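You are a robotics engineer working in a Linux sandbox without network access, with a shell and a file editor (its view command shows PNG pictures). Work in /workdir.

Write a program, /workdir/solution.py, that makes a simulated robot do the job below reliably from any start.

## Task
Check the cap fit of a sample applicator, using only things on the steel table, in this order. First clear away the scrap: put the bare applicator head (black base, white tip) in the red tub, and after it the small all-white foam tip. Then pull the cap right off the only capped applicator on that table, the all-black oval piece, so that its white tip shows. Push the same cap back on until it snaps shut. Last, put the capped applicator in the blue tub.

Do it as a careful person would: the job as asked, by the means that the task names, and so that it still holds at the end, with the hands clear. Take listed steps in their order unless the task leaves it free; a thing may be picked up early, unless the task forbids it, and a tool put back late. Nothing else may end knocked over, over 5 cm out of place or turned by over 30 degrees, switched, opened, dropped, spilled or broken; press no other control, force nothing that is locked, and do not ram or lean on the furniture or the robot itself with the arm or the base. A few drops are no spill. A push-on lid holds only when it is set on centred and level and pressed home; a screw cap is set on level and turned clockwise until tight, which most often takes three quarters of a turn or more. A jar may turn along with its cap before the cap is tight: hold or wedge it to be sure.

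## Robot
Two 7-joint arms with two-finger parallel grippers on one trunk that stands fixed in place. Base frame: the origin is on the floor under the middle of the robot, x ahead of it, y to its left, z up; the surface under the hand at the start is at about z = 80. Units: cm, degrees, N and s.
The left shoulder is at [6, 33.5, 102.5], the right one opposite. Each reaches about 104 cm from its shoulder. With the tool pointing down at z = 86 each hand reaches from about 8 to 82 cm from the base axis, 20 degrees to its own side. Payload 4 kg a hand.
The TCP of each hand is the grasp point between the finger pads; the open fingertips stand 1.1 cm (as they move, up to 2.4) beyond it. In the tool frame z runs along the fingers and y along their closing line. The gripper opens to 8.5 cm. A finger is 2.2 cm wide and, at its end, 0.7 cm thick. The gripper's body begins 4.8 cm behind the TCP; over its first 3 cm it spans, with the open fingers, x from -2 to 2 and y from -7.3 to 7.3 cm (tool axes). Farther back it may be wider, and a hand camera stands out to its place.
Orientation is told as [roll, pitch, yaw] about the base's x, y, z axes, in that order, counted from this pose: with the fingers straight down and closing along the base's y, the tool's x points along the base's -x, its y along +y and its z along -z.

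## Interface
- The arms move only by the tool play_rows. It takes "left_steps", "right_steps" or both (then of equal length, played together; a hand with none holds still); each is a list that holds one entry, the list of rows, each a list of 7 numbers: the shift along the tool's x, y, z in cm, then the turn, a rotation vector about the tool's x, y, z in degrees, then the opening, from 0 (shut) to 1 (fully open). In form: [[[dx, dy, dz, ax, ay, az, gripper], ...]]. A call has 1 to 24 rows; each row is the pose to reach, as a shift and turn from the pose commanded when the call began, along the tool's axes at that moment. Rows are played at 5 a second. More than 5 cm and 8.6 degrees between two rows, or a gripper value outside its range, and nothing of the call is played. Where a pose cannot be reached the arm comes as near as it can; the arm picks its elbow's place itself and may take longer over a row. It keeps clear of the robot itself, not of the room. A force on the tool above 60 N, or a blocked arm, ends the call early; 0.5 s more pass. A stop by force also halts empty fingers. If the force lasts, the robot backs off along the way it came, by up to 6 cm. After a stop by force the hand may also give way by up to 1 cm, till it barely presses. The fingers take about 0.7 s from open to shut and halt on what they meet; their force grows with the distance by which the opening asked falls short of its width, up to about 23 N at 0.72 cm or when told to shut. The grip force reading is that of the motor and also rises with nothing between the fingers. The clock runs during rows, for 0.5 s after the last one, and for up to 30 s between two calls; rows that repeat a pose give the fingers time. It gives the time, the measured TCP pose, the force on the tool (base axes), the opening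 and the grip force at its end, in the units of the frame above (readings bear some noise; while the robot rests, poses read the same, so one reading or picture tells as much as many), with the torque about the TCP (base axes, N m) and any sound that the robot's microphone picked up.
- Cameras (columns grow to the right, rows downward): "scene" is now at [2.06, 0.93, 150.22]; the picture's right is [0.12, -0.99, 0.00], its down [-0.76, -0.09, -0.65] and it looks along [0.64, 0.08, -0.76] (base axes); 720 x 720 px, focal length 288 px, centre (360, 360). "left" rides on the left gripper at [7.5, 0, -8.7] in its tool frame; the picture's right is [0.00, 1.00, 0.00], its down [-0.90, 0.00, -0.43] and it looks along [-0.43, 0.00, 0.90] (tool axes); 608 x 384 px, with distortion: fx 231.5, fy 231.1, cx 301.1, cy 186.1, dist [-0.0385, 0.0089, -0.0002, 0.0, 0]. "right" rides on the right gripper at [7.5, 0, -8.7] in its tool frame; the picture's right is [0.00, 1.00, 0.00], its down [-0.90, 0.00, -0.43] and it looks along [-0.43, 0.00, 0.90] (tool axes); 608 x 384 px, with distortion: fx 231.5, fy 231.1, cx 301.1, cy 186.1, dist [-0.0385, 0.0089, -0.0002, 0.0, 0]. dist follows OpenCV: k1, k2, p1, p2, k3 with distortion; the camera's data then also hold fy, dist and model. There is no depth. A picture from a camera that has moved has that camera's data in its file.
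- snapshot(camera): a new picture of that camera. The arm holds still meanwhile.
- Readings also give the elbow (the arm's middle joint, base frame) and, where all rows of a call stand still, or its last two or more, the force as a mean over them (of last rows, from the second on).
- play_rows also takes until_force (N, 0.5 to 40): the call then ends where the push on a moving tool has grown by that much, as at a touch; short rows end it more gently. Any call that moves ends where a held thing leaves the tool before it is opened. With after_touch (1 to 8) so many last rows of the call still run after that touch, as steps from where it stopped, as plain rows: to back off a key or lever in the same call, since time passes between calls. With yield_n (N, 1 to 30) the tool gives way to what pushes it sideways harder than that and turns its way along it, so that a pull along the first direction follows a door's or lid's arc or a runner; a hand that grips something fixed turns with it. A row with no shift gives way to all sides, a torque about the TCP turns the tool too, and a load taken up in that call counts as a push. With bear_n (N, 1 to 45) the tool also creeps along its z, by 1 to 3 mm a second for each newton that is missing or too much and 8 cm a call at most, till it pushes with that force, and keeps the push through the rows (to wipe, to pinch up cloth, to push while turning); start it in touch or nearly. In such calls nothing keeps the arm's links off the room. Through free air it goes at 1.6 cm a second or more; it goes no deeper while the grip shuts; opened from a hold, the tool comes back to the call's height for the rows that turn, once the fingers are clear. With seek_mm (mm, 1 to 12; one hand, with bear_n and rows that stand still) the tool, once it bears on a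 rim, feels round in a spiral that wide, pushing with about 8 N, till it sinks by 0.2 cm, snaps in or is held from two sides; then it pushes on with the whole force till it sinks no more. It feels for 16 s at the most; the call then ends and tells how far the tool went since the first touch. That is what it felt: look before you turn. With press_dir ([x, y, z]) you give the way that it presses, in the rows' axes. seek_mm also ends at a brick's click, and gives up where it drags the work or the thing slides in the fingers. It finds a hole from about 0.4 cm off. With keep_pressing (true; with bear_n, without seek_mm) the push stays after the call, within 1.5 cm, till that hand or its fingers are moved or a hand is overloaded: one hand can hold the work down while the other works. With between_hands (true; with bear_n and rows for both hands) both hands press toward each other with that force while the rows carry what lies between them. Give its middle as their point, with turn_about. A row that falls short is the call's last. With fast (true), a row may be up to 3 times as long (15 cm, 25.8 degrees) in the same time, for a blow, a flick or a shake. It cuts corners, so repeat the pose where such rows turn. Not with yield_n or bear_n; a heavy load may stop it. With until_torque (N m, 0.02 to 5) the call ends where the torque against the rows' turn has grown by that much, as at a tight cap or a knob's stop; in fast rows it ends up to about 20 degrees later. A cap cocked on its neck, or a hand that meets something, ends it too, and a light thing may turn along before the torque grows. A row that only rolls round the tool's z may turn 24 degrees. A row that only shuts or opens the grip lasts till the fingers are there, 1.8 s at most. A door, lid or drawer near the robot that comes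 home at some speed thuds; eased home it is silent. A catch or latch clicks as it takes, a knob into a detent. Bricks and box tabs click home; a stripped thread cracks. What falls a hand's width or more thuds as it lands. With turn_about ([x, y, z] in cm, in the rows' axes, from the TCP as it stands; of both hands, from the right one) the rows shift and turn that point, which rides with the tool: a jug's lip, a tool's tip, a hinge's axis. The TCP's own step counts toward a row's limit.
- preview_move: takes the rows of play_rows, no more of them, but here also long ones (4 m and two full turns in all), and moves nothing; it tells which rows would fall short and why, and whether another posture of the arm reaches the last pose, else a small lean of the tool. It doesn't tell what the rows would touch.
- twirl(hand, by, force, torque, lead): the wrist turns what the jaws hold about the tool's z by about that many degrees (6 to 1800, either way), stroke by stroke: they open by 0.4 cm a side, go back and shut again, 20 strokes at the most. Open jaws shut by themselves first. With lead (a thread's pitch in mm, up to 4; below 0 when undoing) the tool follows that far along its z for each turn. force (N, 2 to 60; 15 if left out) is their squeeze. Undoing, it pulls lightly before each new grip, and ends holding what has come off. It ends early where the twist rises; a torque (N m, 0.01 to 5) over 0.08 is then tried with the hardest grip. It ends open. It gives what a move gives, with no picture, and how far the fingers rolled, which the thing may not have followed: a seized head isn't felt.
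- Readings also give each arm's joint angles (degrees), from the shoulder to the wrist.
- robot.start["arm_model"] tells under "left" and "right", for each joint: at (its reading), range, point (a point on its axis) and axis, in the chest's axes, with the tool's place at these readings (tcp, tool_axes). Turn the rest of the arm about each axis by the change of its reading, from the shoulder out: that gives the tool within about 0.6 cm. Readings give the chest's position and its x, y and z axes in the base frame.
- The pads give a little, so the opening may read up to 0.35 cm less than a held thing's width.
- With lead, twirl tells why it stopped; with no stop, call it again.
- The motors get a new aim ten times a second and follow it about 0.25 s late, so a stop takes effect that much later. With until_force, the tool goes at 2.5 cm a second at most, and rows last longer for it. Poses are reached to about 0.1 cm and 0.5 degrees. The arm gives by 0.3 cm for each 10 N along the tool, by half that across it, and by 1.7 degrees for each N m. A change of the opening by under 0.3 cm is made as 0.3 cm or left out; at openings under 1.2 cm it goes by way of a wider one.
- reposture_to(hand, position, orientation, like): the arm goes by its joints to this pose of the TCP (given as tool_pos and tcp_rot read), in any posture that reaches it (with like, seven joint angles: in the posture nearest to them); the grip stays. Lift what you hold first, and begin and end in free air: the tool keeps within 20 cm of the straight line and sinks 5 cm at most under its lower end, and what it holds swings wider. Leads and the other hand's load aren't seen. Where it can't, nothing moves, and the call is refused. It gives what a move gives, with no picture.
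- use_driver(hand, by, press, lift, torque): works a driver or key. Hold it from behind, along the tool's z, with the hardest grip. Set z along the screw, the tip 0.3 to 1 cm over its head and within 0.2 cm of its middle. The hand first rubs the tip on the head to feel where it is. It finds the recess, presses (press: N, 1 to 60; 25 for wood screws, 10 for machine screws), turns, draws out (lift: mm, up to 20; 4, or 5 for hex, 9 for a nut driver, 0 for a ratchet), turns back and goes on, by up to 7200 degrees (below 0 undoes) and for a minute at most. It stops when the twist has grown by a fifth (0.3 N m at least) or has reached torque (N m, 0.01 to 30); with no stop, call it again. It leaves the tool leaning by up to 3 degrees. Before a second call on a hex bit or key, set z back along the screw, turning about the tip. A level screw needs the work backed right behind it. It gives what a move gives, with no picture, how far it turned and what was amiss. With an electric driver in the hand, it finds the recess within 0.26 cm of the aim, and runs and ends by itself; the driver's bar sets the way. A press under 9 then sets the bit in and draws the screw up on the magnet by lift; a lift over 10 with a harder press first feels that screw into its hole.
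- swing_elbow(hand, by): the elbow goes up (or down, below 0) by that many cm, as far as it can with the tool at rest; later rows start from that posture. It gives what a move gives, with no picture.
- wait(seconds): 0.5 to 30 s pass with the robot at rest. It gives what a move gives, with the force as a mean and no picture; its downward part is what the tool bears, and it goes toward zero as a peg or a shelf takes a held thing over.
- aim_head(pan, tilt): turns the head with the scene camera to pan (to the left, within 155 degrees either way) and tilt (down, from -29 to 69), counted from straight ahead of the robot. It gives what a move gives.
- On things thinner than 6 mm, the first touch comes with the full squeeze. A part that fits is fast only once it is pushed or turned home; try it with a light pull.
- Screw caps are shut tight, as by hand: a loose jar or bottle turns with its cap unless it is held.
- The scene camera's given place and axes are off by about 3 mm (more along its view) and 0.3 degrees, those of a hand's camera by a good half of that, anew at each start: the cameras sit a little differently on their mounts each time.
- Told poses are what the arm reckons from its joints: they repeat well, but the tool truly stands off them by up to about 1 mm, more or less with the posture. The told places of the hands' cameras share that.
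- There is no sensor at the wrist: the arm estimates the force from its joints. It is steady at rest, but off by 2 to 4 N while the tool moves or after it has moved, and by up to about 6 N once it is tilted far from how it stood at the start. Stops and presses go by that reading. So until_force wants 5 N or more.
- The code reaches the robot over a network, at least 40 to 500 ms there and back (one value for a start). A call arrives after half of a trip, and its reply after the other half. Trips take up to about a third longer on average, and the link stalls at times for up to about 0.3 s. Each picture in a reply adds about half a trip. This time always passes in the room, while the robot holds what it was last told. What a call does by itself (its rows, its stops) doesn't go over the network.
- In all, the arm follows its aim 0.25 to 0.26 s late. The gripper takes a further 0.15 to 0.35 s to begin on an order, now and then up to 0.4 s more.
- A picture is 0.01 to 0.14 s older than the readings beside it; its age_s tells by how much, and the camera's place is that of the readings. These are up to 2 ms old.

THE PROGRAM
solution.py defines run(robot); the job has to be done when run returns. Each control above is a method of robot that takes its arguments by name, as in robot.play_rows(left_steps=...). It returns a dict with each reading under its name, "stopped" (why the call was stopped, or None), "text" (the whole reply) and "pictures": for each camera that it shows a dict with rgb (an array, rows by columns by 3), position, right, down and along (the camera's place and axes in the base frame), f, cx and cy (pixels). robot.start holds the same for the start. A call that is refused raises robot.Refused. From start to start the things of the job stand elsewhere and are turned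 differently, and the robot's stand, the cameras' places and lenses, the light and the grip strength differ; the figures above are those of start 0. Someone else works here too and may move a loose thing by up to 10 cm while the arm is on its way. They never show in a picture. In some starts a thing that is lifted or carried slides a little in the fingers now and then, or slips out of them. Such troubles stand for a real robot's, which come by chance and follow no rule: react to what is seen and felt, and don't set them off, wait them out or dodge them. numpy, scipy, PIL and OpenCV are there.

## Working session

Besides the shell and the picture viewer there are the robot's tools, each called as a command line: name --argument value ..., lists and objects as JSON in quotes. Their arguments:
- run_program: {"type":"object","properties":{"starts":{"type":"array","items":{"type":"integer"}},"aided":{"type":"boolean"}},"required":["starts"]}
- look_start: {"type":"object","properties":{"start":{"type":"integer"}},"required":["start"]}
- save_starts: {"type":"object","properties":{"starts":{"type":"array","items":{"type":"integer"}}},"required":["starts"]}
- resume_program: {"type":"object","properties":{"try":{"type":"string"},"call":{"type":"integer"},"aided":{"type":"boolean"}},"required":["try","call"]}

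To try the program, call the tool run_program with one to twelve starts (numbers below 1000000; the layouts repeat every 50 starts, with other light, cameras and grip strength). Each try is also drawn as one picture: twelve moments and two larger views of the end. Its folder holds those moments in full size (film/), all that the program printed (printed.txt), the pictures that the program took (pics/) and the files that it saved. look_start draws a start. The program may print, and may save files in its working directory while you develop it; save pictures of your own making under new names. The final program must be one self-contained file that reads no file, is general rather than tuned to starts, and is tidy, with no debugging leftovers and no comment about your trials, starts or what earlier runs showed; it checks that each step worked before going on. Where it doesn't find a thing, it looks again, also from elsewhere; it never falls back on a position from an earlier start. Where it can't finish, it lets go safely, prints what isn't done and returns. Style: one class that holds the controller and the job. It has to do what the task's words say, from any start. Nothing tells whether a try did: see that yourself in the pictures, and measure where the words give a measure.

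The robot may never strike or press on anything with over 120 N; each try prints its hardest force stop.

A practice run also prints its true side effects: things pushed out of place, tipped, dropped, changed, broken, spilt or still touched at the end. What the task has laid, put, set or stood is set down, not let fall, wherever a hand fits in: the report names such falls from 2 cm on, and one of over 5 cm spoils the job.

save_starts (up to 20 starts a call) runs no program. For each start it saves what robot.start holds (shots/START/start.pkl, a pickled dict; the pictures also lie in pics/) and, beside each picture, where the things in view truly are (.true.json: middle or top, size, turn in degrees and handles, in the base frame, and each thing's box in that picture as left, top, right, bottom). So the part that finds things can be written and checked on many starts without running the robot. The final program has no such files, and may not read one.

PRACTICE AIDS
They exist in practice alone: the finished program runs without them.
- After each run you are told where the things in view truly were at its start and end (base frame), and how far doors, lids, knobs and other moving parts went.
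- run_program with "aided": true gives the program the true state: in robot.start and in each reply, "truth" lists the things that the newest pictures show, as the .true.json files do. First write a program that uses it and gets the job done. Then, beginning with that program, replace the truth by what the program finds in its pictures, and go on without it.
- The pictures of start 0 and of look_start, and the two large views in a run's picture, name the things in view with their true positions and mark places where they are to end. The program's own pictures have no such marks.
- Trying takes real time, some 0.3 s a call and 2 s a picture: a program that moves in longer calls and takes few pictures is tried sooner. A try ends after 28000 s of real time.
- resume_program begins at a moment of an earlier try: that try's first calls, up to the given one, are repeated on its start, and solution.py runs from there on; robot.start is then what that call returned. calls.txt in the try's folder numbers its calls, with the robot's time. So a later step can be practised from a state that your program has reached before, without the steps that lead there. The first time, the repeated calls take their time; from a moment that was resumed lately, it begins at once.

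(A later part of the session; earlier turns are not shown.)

View /workdir/view/a.png

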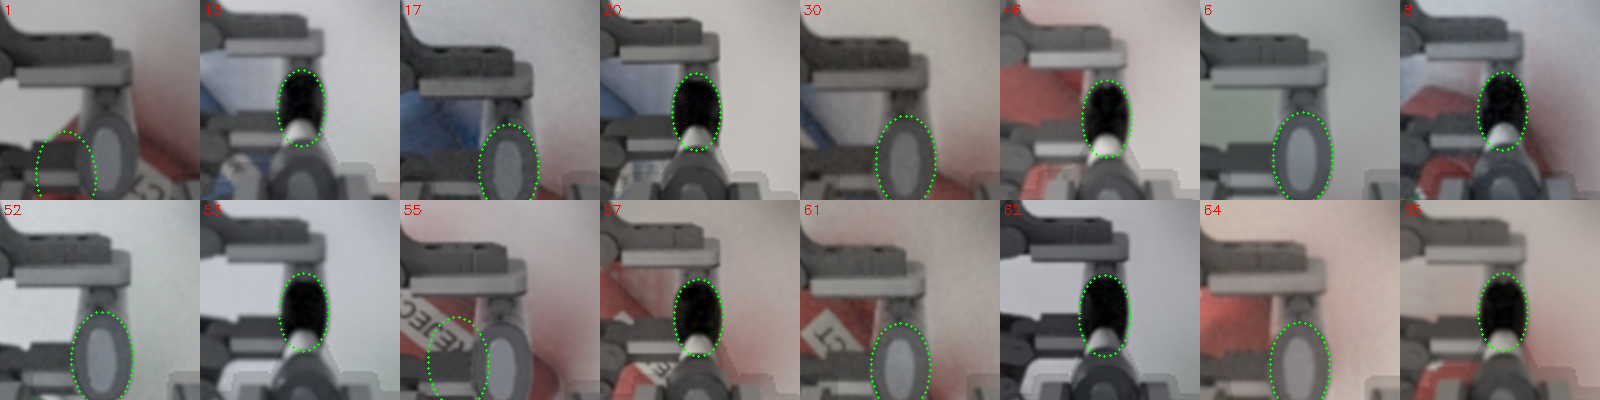

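```bash
cd /workdir && wc -l dev/core.py && sed -n 1,420p dev/core.py
```

```text
1003 dev/core.py
"""Checks the cap fit of a sample applicator with a two-armed robot.

Poses are 4 x 4 matrices in the base frame, in cm. A part's x runs from its base to its tip, its y along the wide
and its z along the narrow side of its oval section. "head" and "foam" are the scrap; "capped" is the applicator,
which comes apart into "body" and "cap"; "red" and "blue" are the tubs.
"""
import itertools

import cv2
import numpy as np
from scipy.spatial.transform import Rotation

HANDS = ("left", "right")
TUBS = ("red", "blue")
TABLE = 80.0
TUB_FLOOR = 0.4
CARRY = 10.5  # height of the TCP over the table between places
REACH = 72.8  # from the shoulder to the wrist
WRIST = 31.0  # from the wrist to the TCP
PINCH = 0.58  # how far the left fingers reach over the body's base
DOWN = np.diag([-1.0, 1.0, -1.0])


# Geometry

def frame(place=(0, 0, 0), axes=np.eye(3)):
    pose = np.eye(4)
    pose[:3, :3], pose[:3, 3] = axes, place
    return pose


def euler(roll=0.0, pitch=0.0, yaw=0.0):
    return Rotation.from_euler("xyz", [roll, pitch, yaw], degrees=True).as_matrix()


def apply(pose, points):
    return np.asarray(points) @ pose[:3, :3].T + pose[:3, 3]


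def nudge(pose, step):
    """The pose after a shift and a turn (rotation vector) about its own origin, both along the base's axes."""
    return frame(pose[:3, 3] + step[:3], Rotation.from_rotvec(step[3:]).as_matrix() @ pose[:3, :3])


def spun(pose, degrees):
    return nudge(pose, np.radians([0, 0, 0, 0, 0, degrees]))


def heading(vector):
    return np.degrees(np.arctan2(vector[1], vector[0]))


def distance(a, b):
    return np.linalg.norm(a[:3, 3] - b[:3, 3])


def angle(a, b):
    return np.degrees(Rotation.from_matrix(a[:3, :3].T @ b[:3, :3]).magnitude())


def above(pose, height=CARRY):
    """The tool's pose drawn back along its fingers to that height over the table."""
    return pose @ frame((0, 0, (TABLE + height - pose[2, 3]) / pose[2, 2]))


def line(start, goal, step=4.0, wind=0.0):
    """Poses on the straight way to the goal; wind adds a full turn about the vertical."""
    a, b = (Rotation.from_matrix(pose[:3, :3] @ DOWN).as_euler("xyz", degrees=True) for pose in (start, goal))
    turn = (b - a + 180) % 360 - 180 + (0, 0, wind)
    shift = goal[:3, 3] - start[:3, 3]
    count = int(np.ceil(max(np.linalg.norm(shift) / step, np.abs(turn).sum() / 8.4, 1e-6)))
    return [frame(start[:3, 3] + shift * t, euler(*(a + turn * t)) @ DOWN) for t in np.arange(1, count + 1) / count]


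# Models: each is a list of convex solids with their tones

def oval(*sections):
    """A solid along x from its oval sections, each given as (x, width, height)."""
    angles = np.radians(np.arange(0, 360, 10))
    return np.array([(x, w / 2 * np.cos(a), h / 2 * np.sin(a)) for x, w, h in sections for a in angles])


def bullet(start):
    steps = np.array([0, 0.3, 0.5, 0.65, 0.8, 0.9, 0.96, 0.995])
    return oval(*[(start + 2.8 * t, 2.1 * s, 1.2 * s) for t, s in zip(steps, np.sqrt(1 - steps ** 3))])


def tub_ring(height, inset):
    angles = np.radians(np.arange(7.5, 360, 15))
    ring = np.c_[np.cos(angles), np.sin(angles)]
    return np.c_[np.sign(ring) * (6.5 - inset, 4.25 - inset) + ring, np.full(len(ring), height)]


def tip(width):
    """How far the fingertips stand beyond the TCP at this opening."""
    return 0.93 * np.sqrt(5.715 ** 2 - (width / 2 - 0.49) ** 2) - 2.91


def pads(width):
    corner = np.radians(np.arange(0, 91, 22.5))
    side = np.r_[0.55 * np.c_[1 + np.cos(corner), np.sin(corner) - 1], [[1.1, -3.7]]] + (0, tip(width))
    pad = np.array([(a * x, width / 2 + t, z) for x, z in side for a in (1, -1) for t in (0, 0.65)])
    return [(pad, "dark"), (pad * (1, -1, 1), "dark")]


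def hand_blocks(width):
    """The hand in its tool frame: four blocks for each finger, then palm, body, camera, mount and wrist."""
    def block(z0, z1, x, y0, y1):
        return np.array([(a, b, z) for z, y in ((z0, y0), (z1, y1)) for a in x for b in y])

    h, t = width / 2, tip(width)
    finger = [block(t, t - 3.75, (-1.1, 1.1), (h, h + 0.7), (h, h + 0.7)),
              block(t - 0.4, t - 3.3, (-0.75, 0.75), (h + 0.7, h + 1.4), (h + 0.7, h + 1.4)),
              block(t - 3.3, t - 4.6, (-1.35, 1.35), (h, h + 1.5), (h, h + 3.1)),
              block(t - 4.6, -8.0, (-1.9, 1.9), (h, h + 3.1), (0.5, 6.9))]
    return finger + [b * (1, -1, 1) for b in finger] + [
        block(-4.8, -8.0, (-2.0, 2.0), (-3.0, 3.0), (-3.8, 3.8)),
        block(-8.0, -14.0, (-5.5, 3.8), (-3.8, 3.8), (-3.8, 3.8)),
        block(-8.0, -12.0, (3.8, 10.2), (-1.8, 1.8), (-1.8, 1.8)),
        block(-13.0, -17.0, (-4.6, 8.0), (-4.6, 4.6), (-4.6, 4.6)),
        block(-17.0, -33.0, (-4.6, 4.6), (-4.6, 4.6), (-4.6, 4.6))]


def hand_points(width):
    return np.vstack([b[:4] + (b[4:] - b[:4]) * t for t in (0, 0.33, 0.67, 1) for b in hand_blocks(width)])


BARE = [(oval((-2.2, 3.1, 1.8), (-1.4, 3.1, 1.8)), "dark"),
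        (oval((-1.4, 2.7, 1.45), (-0.8, 2.7, 1.45), (-0.6, 2.5, 1.3)), "dark"), (bullet(-0.6), "white")]
TRAY = np.vstack([tub_ring(2.5, 0), tub_ring(2.3, 0), tub_ring(-2.5, 0.6)])
SHAPE = {"head": BARE, "body": BARE, "foam": [(bullet(-1.4), "white")],
         "capped": [(oval((-2.5, 3.1, 1.8), (2.5, 3.1, 1.8)), "dark")],
         "cap": [(oval((-2.1, 3.1, 1.8), (2.1, 3.1, 1.8)), "dark")],
         "red": [(TRAY, "red")], "blue": [(TRAY, "blue")]}
POINTS = {name: np.vstack([points for points, _ in shape]) for name, shape in SHAPE.items()}
SIZE = {name: np.ptp(points, axis=0) for name, points in POINTS.items()}
CORNERS = {name: np.array(list(itertools.product((-0.5, 0.5), repeat=3))) * size for name, size in SIZE.items()}
SLANT = {"head": 9, "body": 9, "foam": 6}  # the pitch of a pointed part that lies on its side


def stances(name):
    """The ways a thing rests on a level at height 0: lying, standing, on edge."""
    slant = SLANT.get(name, 0)
    turns = (euler(0, slant), euler(0, -90), euler(90, 1.6 * slant))
    return [frame((0, 0, -(POINTS[name] @ axes[2]).min()), axes) for axes in turns]


# Pictures

def project(view, points):
    local = (np.asarray(points) - view["position"]) @ np.transpose([view["right"], view["down"], view["along"]])
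    flat = local[..., :2] / np.maximum(local[..., 2:], 0.5)
    k1, k2 = view.get("dist", (0, 0))[:2]
    r2 = np.minimum((flat ** 2).sum(-1, keepdims=True), 4)
    return flat * (1 + k1 * r2 + k2 * r2 ** 2) * (view["f"], view.get("fy", view["f"])) + (view["cx"], view["cy"]) - 0.5


def sample(image, pixels):
    values = cv2.remap(image, np.float32(pixels).reshape(-1, pixels.shape[-2], 2), None, cv2.INTER_LINEAR)
    return values.reshape(pixels.shape[:-1] + image.shape[2:])


def disc(radius):
    return cv2.getStructuringElement(cv2.MORPH_ELLIPSE, (2 * round(radius) + 1,) * 2)


def silhouette(view, solids, grow=0):
    """The pixels that these convex solids cover, widened by so many pixels (below 0: narrowed)."""
    mask = np.zeros(view["rgb"].shape[:2], np.uint8)
    for points in solids:
        if ((points - view["position"]) @ view["along"]).max() > 1:
            cv2.fillConvexPoly(mask, cv2.convexHull((4 * project(view, points)).round().astype(np.int32)), 1, shift=2)
    return (cv2.dilate if grow > 0 else cv2.erode)(mask, disc(abs(grow)))


def prepare(picture, free):
    """A view: the picture with a map for each tone, and with the mask of the pixels that may be used."""
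    rgb = cv2.GaussianBlur(picture["rgb"].astype(np.float32), (0, 0), 0.6)
    r, g, b = np.moveaxis(rgb, 2, 0)
    free = np.float32(np.pad(free[2:-2, 2:-2], 2))
    level = cv2.blur(rgb.max(2) * (free + 0.01), (31, 31)) / cv2.blur(free + 0.01, (31, 31)) + 15
    slope = np.hypot(*np.gradient(cv2.GaussianBlur(rgb.mean(2), (0, 0), 1.0))) / level
    return dict(picture, rgb=rgb, free=free, slope=slope, dark=-5 * rgb.max(2) / level, white=11 * rgb.min(2) / level,
                red=8 * (r - np.maximum(g, b)) / (r + g + 15), blue=11 * (b - np.maximum(g, r)) / (b + g + 15))


def without(view, solids):
    return dict(view, free=view["free"] * (1 - silhouette(view, solids, 3)))


def into_tub(view, tub, pose, with_white):
    """The view through a tub's opening, redrawn: the tub's colour as grey, and what lacks it as black or white."""
    free = view["free"] * silhouette(view, [apply(pose, tub_ring(2.5, 0.2))])
    scale = view["f"] / np.linalg.norm(pose[:3, 3] - view["position"])
    low, main = view["rgb"].min(2), view["rgb"][..., 0 if tub == "red" else 2]
    usual_low, usual_main = (cv2.blur(c * free, (61, 61)) / (cv2.blur(free, (61, 61)) + 1e-3) for c in (low, main))
    coloured = np.clip((main - low) / (np.abs(usual_main - usual_low) + 1) / 0.45 - 0.6, 0, 1)
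    white = np.clip(low / (usual_main + 1) / 0.2 - 3.2, 0, 1) * with_white
    # Glossy black mirrors the tub at its edges and has narrow highlights.
    coloured = cv2.erode(np.maximum(coloured, 1 - free), disc(0.13 * scale))
    white = cv2.morphologyEx(white * free, cv2.MORPH_OPEN, disc(0.3 * scale))
    shade = np.maximum(20 + 80 * coloured, 200 * cv2.dilate(white, disc(0.07 * scale)))
    return prepare(dict(view, rgb=np.dstack([cv2.GaussianBlur(shade, (0, 0), 1.0)] * 3)), free)


def outline(view, shape, pose):
    """Points on a model's visible rims: (places on the model, pixels, outward normals, tone) for each solid."""
    eye = apply(np.linalg.inv(pose), view["position"])[0]
    hulls = []
    for points, tone in shape:
        pixels = project(view, apply(pose, points))
        order = cv2.convexHull(pixels.astype(np.float32), returnPoints=False)[:, 0]
        ring = np.c_[points, pixels][np.r_[order, order[0]]]
        edges = np.diff(ring[:, 3:], axis=0)
        lengths = np.linalg.norm(edges, axis=1) + 1e-9
        depth = abs(np.clip(eye, points[:, 0].min(), points[:, 0].max()) - eye)
        hulls.append((ring, edges[:, ::-1] * (1, -1) / lengths[:, None], np.r_[0, np.cumsum(lengths)], tone, depth))
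    rims = []
    for ring, normals, run, tone, depth in hulls:
        at = np.linspace(0, run[-1], int(np.clip(run[-1] / 2.5, 20, 90)), endpoint=False)
        rim = np.transpose([np.interp(at, run, column) for column in ring.T])
        rim = np.c_[rim, normals[np.searchsorted(run, at, "right") - 1]]
        for other, sides, _, other_tone, other_depth in hulls:
            if other is not ring and (other_depth < depth or other_tone == tone):
                outside = (rim[:, 3:5] @ sides.T - (other[:-1, 3:] * sides).sum(1)).max(1)
                rim = rim[outside > (0.7 if other_depth < depth else -0.3)]
        if len(rim):
            rims.append((rim[:, :3], rim[:, 3:5], rim[:, 5:], tone))
    return rims


def contrast(view, tone, pixels, normals, spread):
    drop = sample(view[tone], pixels - spread * normals) - sample(view[tone], pixels + spread * normals)
    return np.maximum(drop, -0.6 * drop if tone == "white" else 0.3 * drop)


def freedoms(shifts, turns=(0, 0, 0), axes=np.eye(3)):
    """Steps for nudge, one for each of the axes' shifts (cm) and turns (degrees) that is uncertain by so much."""
    sizes = np.r_[shifts, np.radians(turns)]
    return (np.kron(np.eye(2), axes.T) * sizes[:, None])[sizes > 0]


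def fit(view, shape, start, steps, rounds=7):
    """Moves a model within its freedoms till its rims lie on the picture's edges."""
    mean, scatter = np.zeros(len(steps)), np.eye(len(steps))
    for draw in np.random.default_rng(0).standard_normal((rounds, 300, len(steps))):
        pose = nudge(start, mean @ steps)
        tries = draw @ np.linalg.cholesky(scatter).T
        merit = -0.3 * ((mean + tries) ** 2).sum(1)
        for points, _, normals, tone in outline(view, shape, pose):
            pixels = project(view, apply(pose, points))
            slopes = [100 * (project(view, apply(nudge(pose, step / 100), points)) - pixels) for step in steps]
            shifts = np.tensordot(tries, slopes, 1)
            edge = contrast(view, tone, pixels + shifts, normals, 1 + 0.4 * (shifts * normals).sum(-1).std())
            merit += (edge / (1 + np.abs(edge)) * sample(view["free"], pixels + shifts)).sum(1)
        best = tries[np.argsort(-merit)[:20]]
        mean, scatter = mean + best.mean(0), np.cov(best.T) + 0.1 * scatter
    return nudge(start, mean @ steps)


def match(view, shape, pose):
    """How much of a model's rims in sight lies on edges of the picture, and how much of them is in sight."""
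    tones = {}
    for _, pixels, normals, tone in outline(view, shape, pose):
        edge = contrast(view, tone, pixels + np.multiply.outer((-0.7, 0, 0.7), normals), normals, 1.3).max(0)
        tones.setdefault(tone, []).extend(np.c_[np.clip(edge, 0, 1), sample(view["free"], pixels[None])[0]])
    rims = [np.transpose(rim) for rim in tones.values()]
    return np.mean([edge @ free / (free.sum() + 1e-6) for edge, free in rims]), min(free.mean() for _, free in rims)


def likeness(view, shape, pose):
    """How much of a model's inside has its tones, and how plain and grey the picture is around it."""
    scale = view["f"] / np.linalg.norm(pose[:3, 3] - view["position"])
    solids, free = [(apply(pose, points), tone) for points, tone in shape], view["free"] > 0
    inner, outer = (silhouette(view, [s for s, _ in solids], grow) for grow in (2.5 + 0.2 * scale, 3 + 1.3 * scale))
    ring = (outer > inner) & free
    if not ring.any():
        return 0, 0
    around, fills = np.median(view["rgb"][ring].max(1)), []
    for tone in {tone for _, tone in shape}:
        own = silhouette(view, [s for s, t in solids if t == tone], -0.15 * scale - 0.3)
        inside = (own > silhouette(view, [s for s, t in solids if t != tone])) & free
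        rgb = view["rgb"][inside]
        if tone == "dark":
            good = rgb.max(1) < 0.75 * around
        elif tone == "white":
            good = rgb.min(1) > np.maximum(0.75 * rgb.max(1), min(0.8 * around, 90))
        else:
            good = view[tone][inside] > 1.3
        fills.append(good.sum() / max(len(good), 1))
    rgb, places = view["rgb"][ring], np.c_[np.argwhere(ring), np.ones(ring.sum())]
    uneven = np.abs(rgb - places @ np.linalg.lstsq(places, rgb, rcond=None)[0]).max(1) / (around + 15)
    grey = (rgb.min(1) > 0.75 * rgb.max(1)).mean()
    return min(fills), np.clip(2 - uneven / 0.1, 0, 1).mean() * min(1, grey + 0.2)


def rate(view, name, pose):
    """From 0 to 1, how surely the view shows the thing at this pose."""
    edges, seen = match(view, SHAPE[name], pose)
    fill, plain = likeness(view, SHAPE[name], pose)
    return edges * fill * (seen > 0.4) if name in TUBS else edges ** 2 * fill * plain * (seen > 0.6)


def search(view, name, rest, radius):
    """Poses within the radius of a resting pose where the model's flat image suits the picture best."""
    shape, cell = SHAPE[name], SIZE[name][0] ** 0.8 / 13
    count, eye, centre = int(radius / cell) + 20, view["position"], rest[:3, 3]
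    grid = centre + cell * np.stack(np.meshgrid(*[np.arange(-count, count + 1)] * 2, [0]), -1)[:, :, 0]
    pixels = project(view, grid)
    free = cv2.erode(sample(view["free"], pixels) * ((grid - eye) @ view["along"] > 2), np.ones((3, 3)))
    turns, tones = range(0, 360, 20), {tone for _, tone in shape}
    merits = np.zeros((len(turns), *free.shape))
    for tone in tones:
        slopes = np.gradient(cv2.GaussianBlur(sample(view[tone], pixels), (0, 0), 1.1))
        weight = free / (0.3 + np.hypot(*slopes))
        flux = -sum(np.gradient(slope * weight, axis=axis) for axis, slope in enumerate(slopes))
        for merit, turn in zip(merits, turns):
            rays = apply(spun(rest, turn), np.vstack([p for p, t in shape if t == tone])) - eye
            flat = (eye - centre + rays * (centre[2] - eye[2]) / rays[:, 2:])[:, :2] / cell + 24
            hull = cv2.convexHull((4 * flat).round().astype(np.int32))
            kernel = cv2.fillConvexPoly(np.zeros((49, 49), np.float32), hull, 1, shift=2)
            response = cv2.filter2D(flux, -1, kernel) / cv2.arcLength(hull, True) * 4
            merit += (np.maximum(response, -0.8 * response) if tone == "white" else response) / len(tones)
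    busy = np.clip(sample(view["slope"], pixels) / 0.035 - 0.5, 0, 1) * free
    clutter = (cv2.blur(busy, (35, 35)) * 35 ** 2 - cv2.blur(busy, (25, 25)) * 25 ** 2) / (35 ** 2 - 25 ** 2)
    best = (merits.max(0) - 0.8 * clutter * (name not in TUBS)) * (np.linalg.norm(grid - centre, axis=-1) < radius)
    peaks = np.argwhere((best == cv2.dilate(best, np.ones((9, 9)))) & (best > 0.08))
    return [spun(frame(grid[i, j], rest[:3, :3]), turns[merits[:, i, j].argmax()])
            for i, j in sorted(peaks.tolist(), key=lambda peak: -best[tuple(peak)])[:4]]


def candidates(view, name, rest, radius):
    """Rated poses of a thing within the radius of a resting pose."""
    shape = SHAPE[name]
    if name in TUBS:
        turns, steps = (0, 45, 90, 135), freedoms((2, 2, 0), (0, 0, 20))
    else:
        turns, steps = (0, 180) if name in SLANT else (0,), freedoms((0.4, 0.4, 0), (0, 0, 12))
    for start in search(view, name, rest, radius):
        poses = [fit(view, shape, spun(start, turn), steps) for turn in turns]
        pose = max(poses, key=lambda pose: match(view, shape, pose)[0])
        yield rate(view, name, pose), pose


def seam(view, pose):
    """How much plainer a line round the capped applicator is near its -x end than near its +x end (a logarithm)."""
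    eye = apply(np.linalg.inv(pose), view["position"])
    angles = np.arctan2(eye[2] * 1.8, eye[1] * 3.1) + np.radians(np.linspace(-55, 55, 23))
    along = np.linspace(-2.2, 2.2, 89)
    pixels = project(view, apply(pose, [[(x, 1.55 * np.cos(a), 0.9 * np.sin(a)) for a in angles] for x in along]))
    shade = cv2.blur(np.sqrt(sample(view["rgb"], pixels).mean(2)), (5, 1))
    ridge = np.abs(2 * shade[3:-3] - shade[:-6] - shade[6:]).mean(1)
    ridge[sample(view["free"], pixels)[3:-3].mean(1) < 0.5] = np.median(ridge)
    near, far = (ridge[np.abs(along[3:-3] - x) < 0.16].max() + 1e-6 for x in (-1.7, 1.7))
    return np.log(near / far)


class CapFitCheck:
    """The controller and the job. A step that goes wrong raises RuntimeError and is taken up again."""

    def __init__(self, robot):
        self.robot = robot
        self.now = robot.start
        self.opening = {hand: 8.5 for hand in HANDS}
        self.shoulder = {hand: self.kinematics(hand, self.now[hand + "_joint angles"])[2][1] for hand in HANDS}
        self.centre = 0.7 * (self.tool("left")[:2, 3] + self.tool("right")[:2, 3])  # of the work, as far as known
        self.camera_errors = {hand: [] for hand in HANDS}
        self.things = {}  # name: pose, of what rests on the table or in a tub
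        self.held = {}  # hand: name and pose in the tool frame
        self.last_place = {}  # name: where a part was when it was last in a hand
        self.spots = []  # places on the bare table where the parts first lay
        self.apart = False  # whether the cap is off

    # Moving

    def tool(self, hand):
        return frame(self.now[hand + "_tool_pos"], euler(*self.now[hand + "_tcp_rot"]) @ DOWN)

    def kinematics(self, hand, angles):
        """The tool's pose, its Jacobian and the joints' places at these joint angles."""
        model = self.robot.start["arm_model"][hand]
        pose = frame(self.robot.start["chest position"], np.transpose(self.robot.start["chest axes"]))
        axes, points = np.array(model["axis"]), np.array(model["point"])
        turns = Rotation.from_rotvec(axes * (np.array(angles) - model["at"])[:, None], degrees=True).as_matrix()
        for j, turn in enumerate(turns):
            step = frame(points[j] - turn @ points[j], turn)
            axes[j], points[j] = pose[:3, :3] @ axes[j], apply(pose, points[j])
            pose = pose @ step
        pose = pose @ frame(model["tcp"], np.transpose(model["tool_axes"]))
        return pose, np.vstack([np.cross(axes, pose[:3, 3] - points).T, 30 * axes.T]), points

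    def joint_margin(self, hand, path):
        """How near the joints would come to their limits along a path, in degrees."""
        angles = np.array(self.now[hand + "_joint angles"], float)
        low, high = np.transpose(self.robot.start["arm_model"][hand]["range"])
        margin = np.inf
        for goal in path:
            for _ in range(6):
                pose, jacobian, _ = self.kinematics(hand, angles)
                turn = Rotation.from_matrix(goal[:3, :3] @ pose[:3, :3].T).as_rotvec()
                error = np.r_[goal[:3, 3] - pose[:3, 3], 30 * turn]
                if np.linalg.norm(error) < 0.3:
                    break
                angles += np.degrees(jacobian.T @ np.linalg.solve(jacobian @ jacobian.T + np.eye(6), error))
            else:
                return -np.inf
            margin = min(margin, (angles - low).min(), (high - angles).min())
        return margin

    def route(self, hand, goal, then=()):
        """The cost and the poses of the best way to the goal that lets the arm go on along `then`."""
        start = self.tool(hand)
        places = [self.centre, *self.spots] + ([] if hand in self.held else [start[:2, 3], goal[:2, 3]])
        near = min(places, key=lambda place: abs(np.linalg.norm(place - self.shoulder[hand][:2]) - 40))
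        upright = [frame((*near, TABLE + CARRY + 3), euler(yaw=heading(pose[:3, 1]) - 90) @ DOWN)
                   for pose in (start, goal)]
        best = (np.inf, None)
        for wind, detour in itertools.product((0, -360, 360), (False, True)):
            path = (line(start, upright[0]) + line(*upright, wind=wind) + line(upright[1], goal) if detour
                    else line(start, goal, wind=wind))
```

```bash
cd /workdir && sed -n 420,760p dev/core.py
```

```text
                    else line(start, goal, wind=wind))
            costs = self.pose_cost(hand, np.array([start, *path]), self.opening[hand])
            cost = costs.max() - max(costs[0], costs[-1]) + 0.04 * len(path)
            if cost < best[0]:
                margin = self.joint_margin(hand, path + list(then))
                cost += 0.3 * max(20 - margin, 0) if margin > 4 else np.inf
                best = min(best, (cost, path), key=lambda option: option[0])
        return best

    def note(self, reply):
        """Takes in a reply: its readings, the cap's sounds, and whether the hands still hold their parts."""
        self.now = reply
        heard = str(reply.get("heard", ""))
        if "pop" in heard or "snap" in heard:
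            self.set_apart(heard.rfind("pop") > heard.rfind("snap"))
        for hand, (name, in_tool) in list(self.held.items()):
            self.last_place[name] = (self.tool(hand) @ in_tool)[:2, 3]
            if not self.gripping(hand):
                del self.held[hand]
                raise RuntimeError(f"the {name} slipped out of the {hand} hand")
        return reply

    def set_apart(self, apart):
        self.apart = apart
        if self.holding("right") == ("capped" if apart else "cap"):
            in_tool = self.held["right"][1] @ frame((0.4 if apart else -0.4, 0, 0))
            self.held["right"] = ("cap" if apart else "capped", in_tool)

    def holding(self, hand):
        return self.held[hand][0] if hand in self.held else None

    def gripping(self, hand):
        return self.now[hand + "_grasp_force"] > 3 and self.now[hand + "_width"] > 0.8

    def play(self, hand, path, **limits):
        base = self.tool(hand)
        for first in range(0, len(path), 20):
            steps = [np.linalg.inv(base) @ pose for pose in path[first:first + 20]]
            rows = [[*step[:3, 3].tolist(), *Rotation.from_matrix(step[:3, :3]).as_rotvec(degrees=True).tolist(),
                     self.opening[hand] / 8.5] for step in steps]
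            if self.note(self.robot.play_rows(**{hand + "_steps": [rows]}, **limits))["stopped"]:
                break
            base = base @ steps[-1]

    def move(self, hand, goal, step=4.0, **limits):
        self.play(hand, line(self.tool(hand), goal, step), **limits)

    def advance(self, hand, length, step=2.0, **limits):
        self.move(hand, self.tool(hand) @ frame((0, 0, length)), step, **limits)

    def travel(self, hand, goal, then=()):
        path = self.route(hand, goal, then)[1]
        if path:
            self.play(hand, path)
        if distance(self.tool(hand), goal) > 1.5:
            raise RuntimeError(f"the {hand} hand did not get to its place")

    def grip(self, hand, opening):
        self.opening[hand] = min(float(opening), 8.5)
        self.play(hand, [self.tool(hand)])
        return self.now[hand + "_width"]

    def release(self, hand, play=0.8):
        self.held.pop(hand, None)
        self.grip(hand, self.now[hand + "_width"] + play)

    def rise(self, hand):
        pose = self.tool(hand)
        if pose[2, 3] < TABLE + CARRY - 0.5:
            lift = frame((0, 0, TABLE + CARRY - pose[2, 3]))
            self.move(hand, above(pose) if pose[2, 2] < -0.4 else lift @ pose, step=2.0)

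    def park(self, hand):
        """Takes a hand out of the other's way and out of the scene camera's view of the work."""
        shoulder = self.shoulder[hand][:2]
        bearing = heading(self.centre - shoulder) + (50 if hand == "left" else -50)
        place = (*shoulder + 36 * euler(yaw=bearing)[:2, 0], TABLE + 27)
        if np.linalg.norm(self.tool(hand)[:3, 3] - place) > 8:
            self.rise(hand)
            options = [(0, frame(place, euler(yaw=yaw) @ DOWN)) for yaw in range(0, 360, 45)]
            self.travel(hand, self.choose(hand, options, None)[1])

    # Planning

    def tub_at(self, place):
        return next((tub for tub in TUBS if tub in self.things
                     and all(np.abs(apply(np.linalg.inv(self.things[tub]), place))[:2] < SIZE[tub][:2] / 2)), None)

    def clearance(self, points, fingertips, ignore):
        """For each set of points, the room to the known things; a tub is hollow where the fingertips are in it."""
        least = np.full(len(points), 5.0)
        for name, pose in self.things.items():
            if name != ignore:
                half = SIZE[name] / 2
                local = apply(np.linalg.inv(pose), points)
                over = np.abs(local) - half
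                side = np.linalg.norm(np.maximum(over[..., :2], 0), axis=-1) + np.minimum(over[..., :2].max(-1), 0)
                if name in TUBS:
                    inside = np.all(np.abs(apply(np.linalg.inv(pose), fingertips)[:, :2]) < half[:2], axis=-1)
                    side = np.where(inside[:, None], 0.1 * np.clip(local[..., 2], -2.5, 2.5) - side - 0.55, side)
                least = np.minimum(least, np.maximum(side, over[..., 2]).min(-1) + 0.5 * (name not in TUBS))
        return least

    def pose_cost(self, hand, poses, width, load=np.zeros((0, 3)), ignore=None):
        """Costs of tool poses: for little room, for a stretched arm, and for leaving the ground known to be clear."""
        shape = np.vstack([hand_points(width), load])
        points = np.einsum("nij,kj->nki", poses[:, :3, :3], shape) + poses[:, None, :3, 3]
        room = self.clearance(points, poses[:, :3, 3] + poses[:, :3, 2] * tip(width), ignore)
        reach = np.linalg.norm(poses[:, :3, 3] - WRIST * poses[:, :3, 2] - self.shoulder[hand], axis=1)
        known = [apply(pose, CORNERS[name])[:, :2] for name, pose in self.things.items()]
        known += [self.centre, *self.spots, *(shoulder[:2] for shoulder in self.shoulder.values())]
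        hull = cv2.convexHull(np.vstack(known).astype(np.float32))[:, 0]
        edges = np.roll(hull, -1, 0) - hull
        normals = edges[:, ::-1] * (1, -1) / np.linalg.norm(edges, axis=1)[:, None]
        beyond = (points[..., :2] @ normals.T - (hull * normals).sum(1)).max(2)
        beyond = np.minimum(beyond, np.linalg.norm(points[..., :2] - self.shoulder[hand][:2], axis=-1) - 42)
        beyond = (beyond + np.clip(0.3 * (points[..., 2] - TABLE - 15), -4, 5)).max(1)
        return (20 * np.maximum(1 - room, 0) ** 2 + 2 * np.maximum(2 - room, 0)
                + 0.2 * np.maximum(reach - 68, 0) ** 2 + 1000 * (reach > REACH) + 0.5 * np.maximum(beyond, 0))

    def choose(self, hand, options, height=CARRY):
        """The best of some (cost, pose, ...) options, counting the way there, which comes down from that height."""
        costs = [cost + 0.005 * angle(pose, self.tool(hand)) for cost, pose, *_ in options]
        best = (np.inf,)
        for i in np.argsort(costs)[:40]:
            cost, pose, *rest = options[i]
            if costs[i] < min(best[0] - 0.3, 200):
                over = above(pose, height) if height else pose
                cost += self.route(hand, over, line(over, pose))[0]
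                best = min(best, (cost, pose, *rest), key=lambda option: option[0])
        if best[0] == np.inf:
            raise RuntimeError(f"the {hand} hand finds no way to its place")
        return best

    def grasps(self, hand, name, in_line=False):
        """Options (cost, pose, span, opening); in_line: only across the lying part, with the camera over its base."""
        part, options = self.things[name], []
        floor = apply(part, POINTS[name])[:, 2].min()
        offset = {"head": -1.0, "body": -1.0, "foam": -0.3, "capped": 0.8 * in_line, "cap": 0.4 * in_line}[name]
        for axis, sign, lean, play in itertools.product(range(3), (1, -1), range(0, 41, 10), (1.5, 0.8)):
            if abs(part[2, axis]) > 0.4 or in_line and (axis, sign, part[2, 2] > 0.9) != (1, 1, True):
                continue
            span = SIZE[name][axis]
            axes = euler(0, lean, heading(sign * part[:3, axis]) - 90) @ DOWN
            point = apply(part, (offset * (axis > 0), 0, 0))
            pose = frame(point - axes @ (-min(lean / 25, 0.8), 0, tip(span) - 0.3), axes)
            pose[2, 3] = floor + 0.1 - axes[2] @ (-1.1, 0, tip(span))
            cost = self.pose_cost(hand, np.array([pose, above(pose)]), span + play, ignore=name).max()
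            cost += (0.2 if name == "foam" or in_line else 0.1) * lean + 10 * (axis != 1) + 3 * (play < 1)
            options.append((cost, pose, span, span + play))
        return options

    def free_spots(self):
        """Places on the table between those where parts have lain, and how crowded each is."""
        pairs = itertools.combinations_with_replacement(self.spots or [self.centre], 2)
        spots = [(*(a * t + b * (1 - t)).round(), TABLE) for a, b in pairs for t in np.linspace(0, 1, 6)]
        spots = np.unique(spots, axis=0)
        crowd = np.zeros(len(spots))
        for name, pose in self.things.items():
            over = np.abs(apply(np.linalg.inv(pose), spots)) - SIZE[name] / 2
            crowd += 0.3 * np.maximum(8 - np.linalg.norm(np.maximum(over, 0), axis=1), 0) ** 2
        return spots, crowd

    def placings(self, hand, name, in_tool, span, tub, blocked=()):
        """Options (cost, pose) for setting a held part down in a tub or, without one, on the table."""
        if tub:
            grid = np.array(list(itertools.product(range(-4, 5), np.arange(-2.4, 2.5, 0.8), [TUB_FLOOR - 2.5])))
            spots, extra = apply(self.things[tub], grid), 0.6 * (4 - np.abs(grid[:, 0])) * (name == "head")
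        else:
            spots, extra = self.free_spots()
            extra = extra + 0.1 * np.linalg.norm(spots - self.shoulder["right"], axis=1)
        for place in blocked:
            extra = extra + 8 * np.maximum(4 - np.linalg.norm(spots[:, :2] - place, axis=1), 0)
        load = apply(in_tool, CORNERS[name])
        ends = np.vstack([hand_points(span)[:20], apply(in_tool, POINTS[name])])
        options = []
        for yaw, lean, drop in itertools.product(range(0, 360, 15), range(0, 61, 10), (0.25, 1.1)):
            axes = euler(0, lean, yaw) @ DOWN
            places = spots - axes @ in_tool[:3, 3]
            places[:, 2] = spots[:, 2] + drop - (ends @ axes[2]).min()
            reach = np.linalg.norm(places + (0, 0, 5.5) - WRIST * axes[:, 2] - self.shoulder[hand], axis=1)
            if reach.min() < REACH + 0.3:
                poses = np.array([frame(place, axes) for place in places])
                costs = self.pose_cost(hand, poses, span + 0.8, load, name) + extra + 1000 * (reach > REACH + 0.3)
                tilt = np.abs(axes[2] @ in_tool[:3, :2]) @ (1, 0.5)
                costs += 0.03 * lean + (2.5 if tub else 25) * tilt + 8 * drop
                options.append((costs.min(), poses[costs.argmin()]))
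        return options

    def pinch_pose(self, base, side):
        """The left tool's pose that pinches a base (a pose at the middle of its end face), its camera to that side."""
        return base @ frame((PINCH - tip(1.8), 0, 0), [[0, 0, 1], [side, 0, 0], [0, side, 0]])

    def held_base(self):
        name, in_tool = self.held["right"]
        return in_tool @ frame((-2.9 if name == "cap" else -SIZE[name][0] / 2, 0, 0))

    def work_poses(self, sides):
        """Where both hands can meet over free table with the part level: right pose, left pose and its side."""
        options = []
        places = itertools.product(zip(*self.free_spots()), (8.5, 11, 13.5), range(-105, -44, 15), sides)
        for (spot, crowd), height, yaw, side in places:
            base = frame(spot + (0, 0, height), euler(25, 3, yaw))
            right, left = base @ np.linalg.inv(self.held_base()), self.pinch_pose(base, side)
            cost = self.pose_cost("right", right[None], 3.1)[0] + 0.6 * height + 0.3 * crowd
            cost += self.pose_cost("left", np.array([left, left @ frame((0, 0, -10))]), 3.5).max()
            options.append((cost + 0.1 * np.linalg.norm(spot[:2]), right, left, side))
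        for _, right, left, side in sorted(options, key=lambda option: option[0])[:80]:
            far = frame((0, 0, 3)) @ left @ frame((0, 0, -10))
            if self.route("right", right)[0] < 5 and self.route("left", far, line(far, left))[0] < 8:
                return right, far, side
        raise RuntimeError("the hands find no place to meet")

    # Seeing

    def look(self, camera):
        """A new view with the hands masked. A hand camera's place is corrected by where its own pads show."""
        picture = self.robot.snapshot(camera=camera)["pictures"][camera]
        if camera in HANDS:
            tool, width, errors = self.tool(camera), self.now[camera + "_width"], self.camera_errors[camera]
            if camera not in self.held and len(errors) < 9:
                view = prepare(picture, 1 - silhouette(picture, [apply(tool, b) for b in hand_blocks(width)[1:8:2]], 2))
                seen = fit(view, pads(width), tool, freedoms((0.22, 0.22, 0.22)), rounds=9)
                if match(view, pads(width), seen)[0] > 0.75:
                    errors.append(apply(np.linalg.inv(tool), seen[:3, 3]))
            picture = dict(picture, position=picture["position"] - tool[:3, :3] @ np.median(errors or [(0, 0, 0)], 0))
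        blocks = [apply(self.tool(hand), block) for hand in HANDS
                  for block in hand_blocks(self.now[hand + "_width"])[:9 if hand == camera else None]]
        return prepare(picture, 1 - silhouette(picture, blocks, 2))

    def solids(self, names):
        return [apply(self.things[name], points) for name in names for points, _ in SHAPE[name]]

    def sight(self, view, name, place, radius, least=0.45):
        """The thing's pose, if the view shows it within the radius of a place."""
        handled, known = name in self.last_place, self.things.get(name)
        if name not in TUBS:
            view = without(view, self.solids(set(self.things) - {name, *TUBS}))
        tubs = [tub for tub in TUBS if tub in self.things and name not in TUBS]
        levels = [(without(view, self.solids(tubs)), (*place, TABLE), radius)]
        for tub in tubs if handled else []:
            middle = self.things[tub][:2, 3]
            if np.linalg.norm(middle - place) < radius + 7:
                inside = into_tub(view, tub, self.things[tub], name in SLANT)
                levels.append((inside, (*middle, TABLE + TUB_FLOOR), 8))
        best = (0.6 if name in TUBS else least, None)
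        for i, stance in enumerate(stances(name)[:3 if handled else 1]):
            for part, middle, reach in levels:
                for rating, pose in candidates(part, name, frame(middle) @ stance, reach):
                    best = max(best, (rating * (0.85 if i else 1), pose), key=lambda option: option[0])
            if best[0] > 0.75:
                break
        pose = best[1]
        if pose is not None and name not in SLANT:
            # Both ends look alike: keep the way round that was known, else take the base to be on the left.
            along = (0, -1, 0) if known is None else known[:3, 0]
            pose = spun(pose, 180 * (pose[:3, 0] @ along < 0))
        return pose

    def find(self, view, name, place, radius, least=0.45):
        pose = self.sight(view, name, place, radius, least)
        if pose is not None:
            self.things[name] = pose
        return pose is not None

    def glance(self, hand, name, place, radius):
        """Looks for a thing with a hand's camera, and brings the tubs in its sight up to date."""
        view = self.look(hand)
        for tub in TUBS:
            if tub != name and tub in self.things and np.linalg.norm(self.things[tub][:2, 3] - place) < 30:
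                self.find(view, tub, self.things[tub][:2, 3], 14)
        return self.find(view, name, place, radius)

    def scene_view(self):
        for hand in HANDS:
            self.park(hand)
        self.note(self.robot.aim_head(pan=float(heading(self.centre)), tilt=45.0))
        return self.look("scene")

    def survey(self):
        """First places of all that the scene camera shows."""
        view = self.scene_view()
        for name, radius in (("red", 55), ("blue", 55), ("head", 40), ("capped", 40), ("foam", 22)):
            if self.find(view, name, self.centre, radius, 0.62) and name not in TUBS:
                self.spots.append(self.things[name][:2, 3])
                self.centre = np.mean(self.spots, 0)

    def search_places(self, name):
        """Places to look for a thing from above, the likeliest first."""
        if name in self.things:
            yield self.things[name][:2, 3]
        elif name in self.last_place:
            yield self.last_place[name]
        pose = self.sight(self.scene_view(), name, self.centre, 50 if name in TUBS else 34)
        if pose is not None:
            yield pose[:2, 3]
        yield from [self.centre] + [self.things[tub][:2, 3] for tub in TUBS if tub in self.things and tub != name]
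        for turn in (90, -90, 0, 180):
            yield self.centre + 14 * euler(yaw=heading(self.centre) + turn)[:2, 0]

    def locate(self, name, hand="right"):
        """Finds a thing whose place is in doubt, by looking down on one place after another."""
        for place in self.search_places(name):
            options = []
            for yaw, lean in itertools.product(range(0, 360, 30), (0, 15, 30, 45)):
                pose = frame((*place, TABLE), euler(0, lean, yaw) @ DOWN) @ frame((0, 0, -17))
                aslant = np.linalg.norm(apply(pose, (7.5, 0, -8.7))[:2] - place)
                options.append((self.pose_cost(hand, pose[None], 8.5)[0] + 0.3 * aslant, pose))
            if min(cost for cost, _ in options) < 60:
                self.park(HANDS[hand == "left"])
                self.rise(hand)
                if hand not in self.held:
                    self.opening[hand] = 8.5
                self.travel(hand, self.choose(hand, options, None)[1])
                if self.glance(hand, name, place, 20):
                    return
        self.things.pop(name, None)
        raise RuntimeError(f"the {name} is nowhere to be seen")

    def confirm(self, hand, name):
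        """Looks again for a thing under the hand and tells how far it is from where it was taken to be."""
        before = self.things[name]
        if not self.glance(hand, name, before[:2, 3], 14):
            self.locate(name, hand)
        return distance(before, self.things[name]) + angle(before, self.things[name]) / 20

    def measure(self, view, hand):
        """The pose of a held part, which can slide along the pads but not across them."""
        name, in_tool = self.held[hand]
        pose = self.tool(hand) @ in_tool
        shifts, turns = ((0.35, 0.07, 0.35), (0, 0, 0)) if hand == "right" else ((0.35, 0.35, 0.1), (0, 0, 4))
        for _ in range(2):
            pose = fit(view, SHAPE[name], pose, freedoms(shifts, turns, pose[:3, :3]), rounds=10)
        if match(view, SHAPE[name], pose)[0] < 0.55:
            raise RuntimeError(f"the {name} does not show in the {hand} hand")
        self.held[hand] = (name, np.linalg.inv(self.tool(hand)) @ pose)
        return pose

    # Picking and placing

    def approach(self, hand, name, in_line):
```

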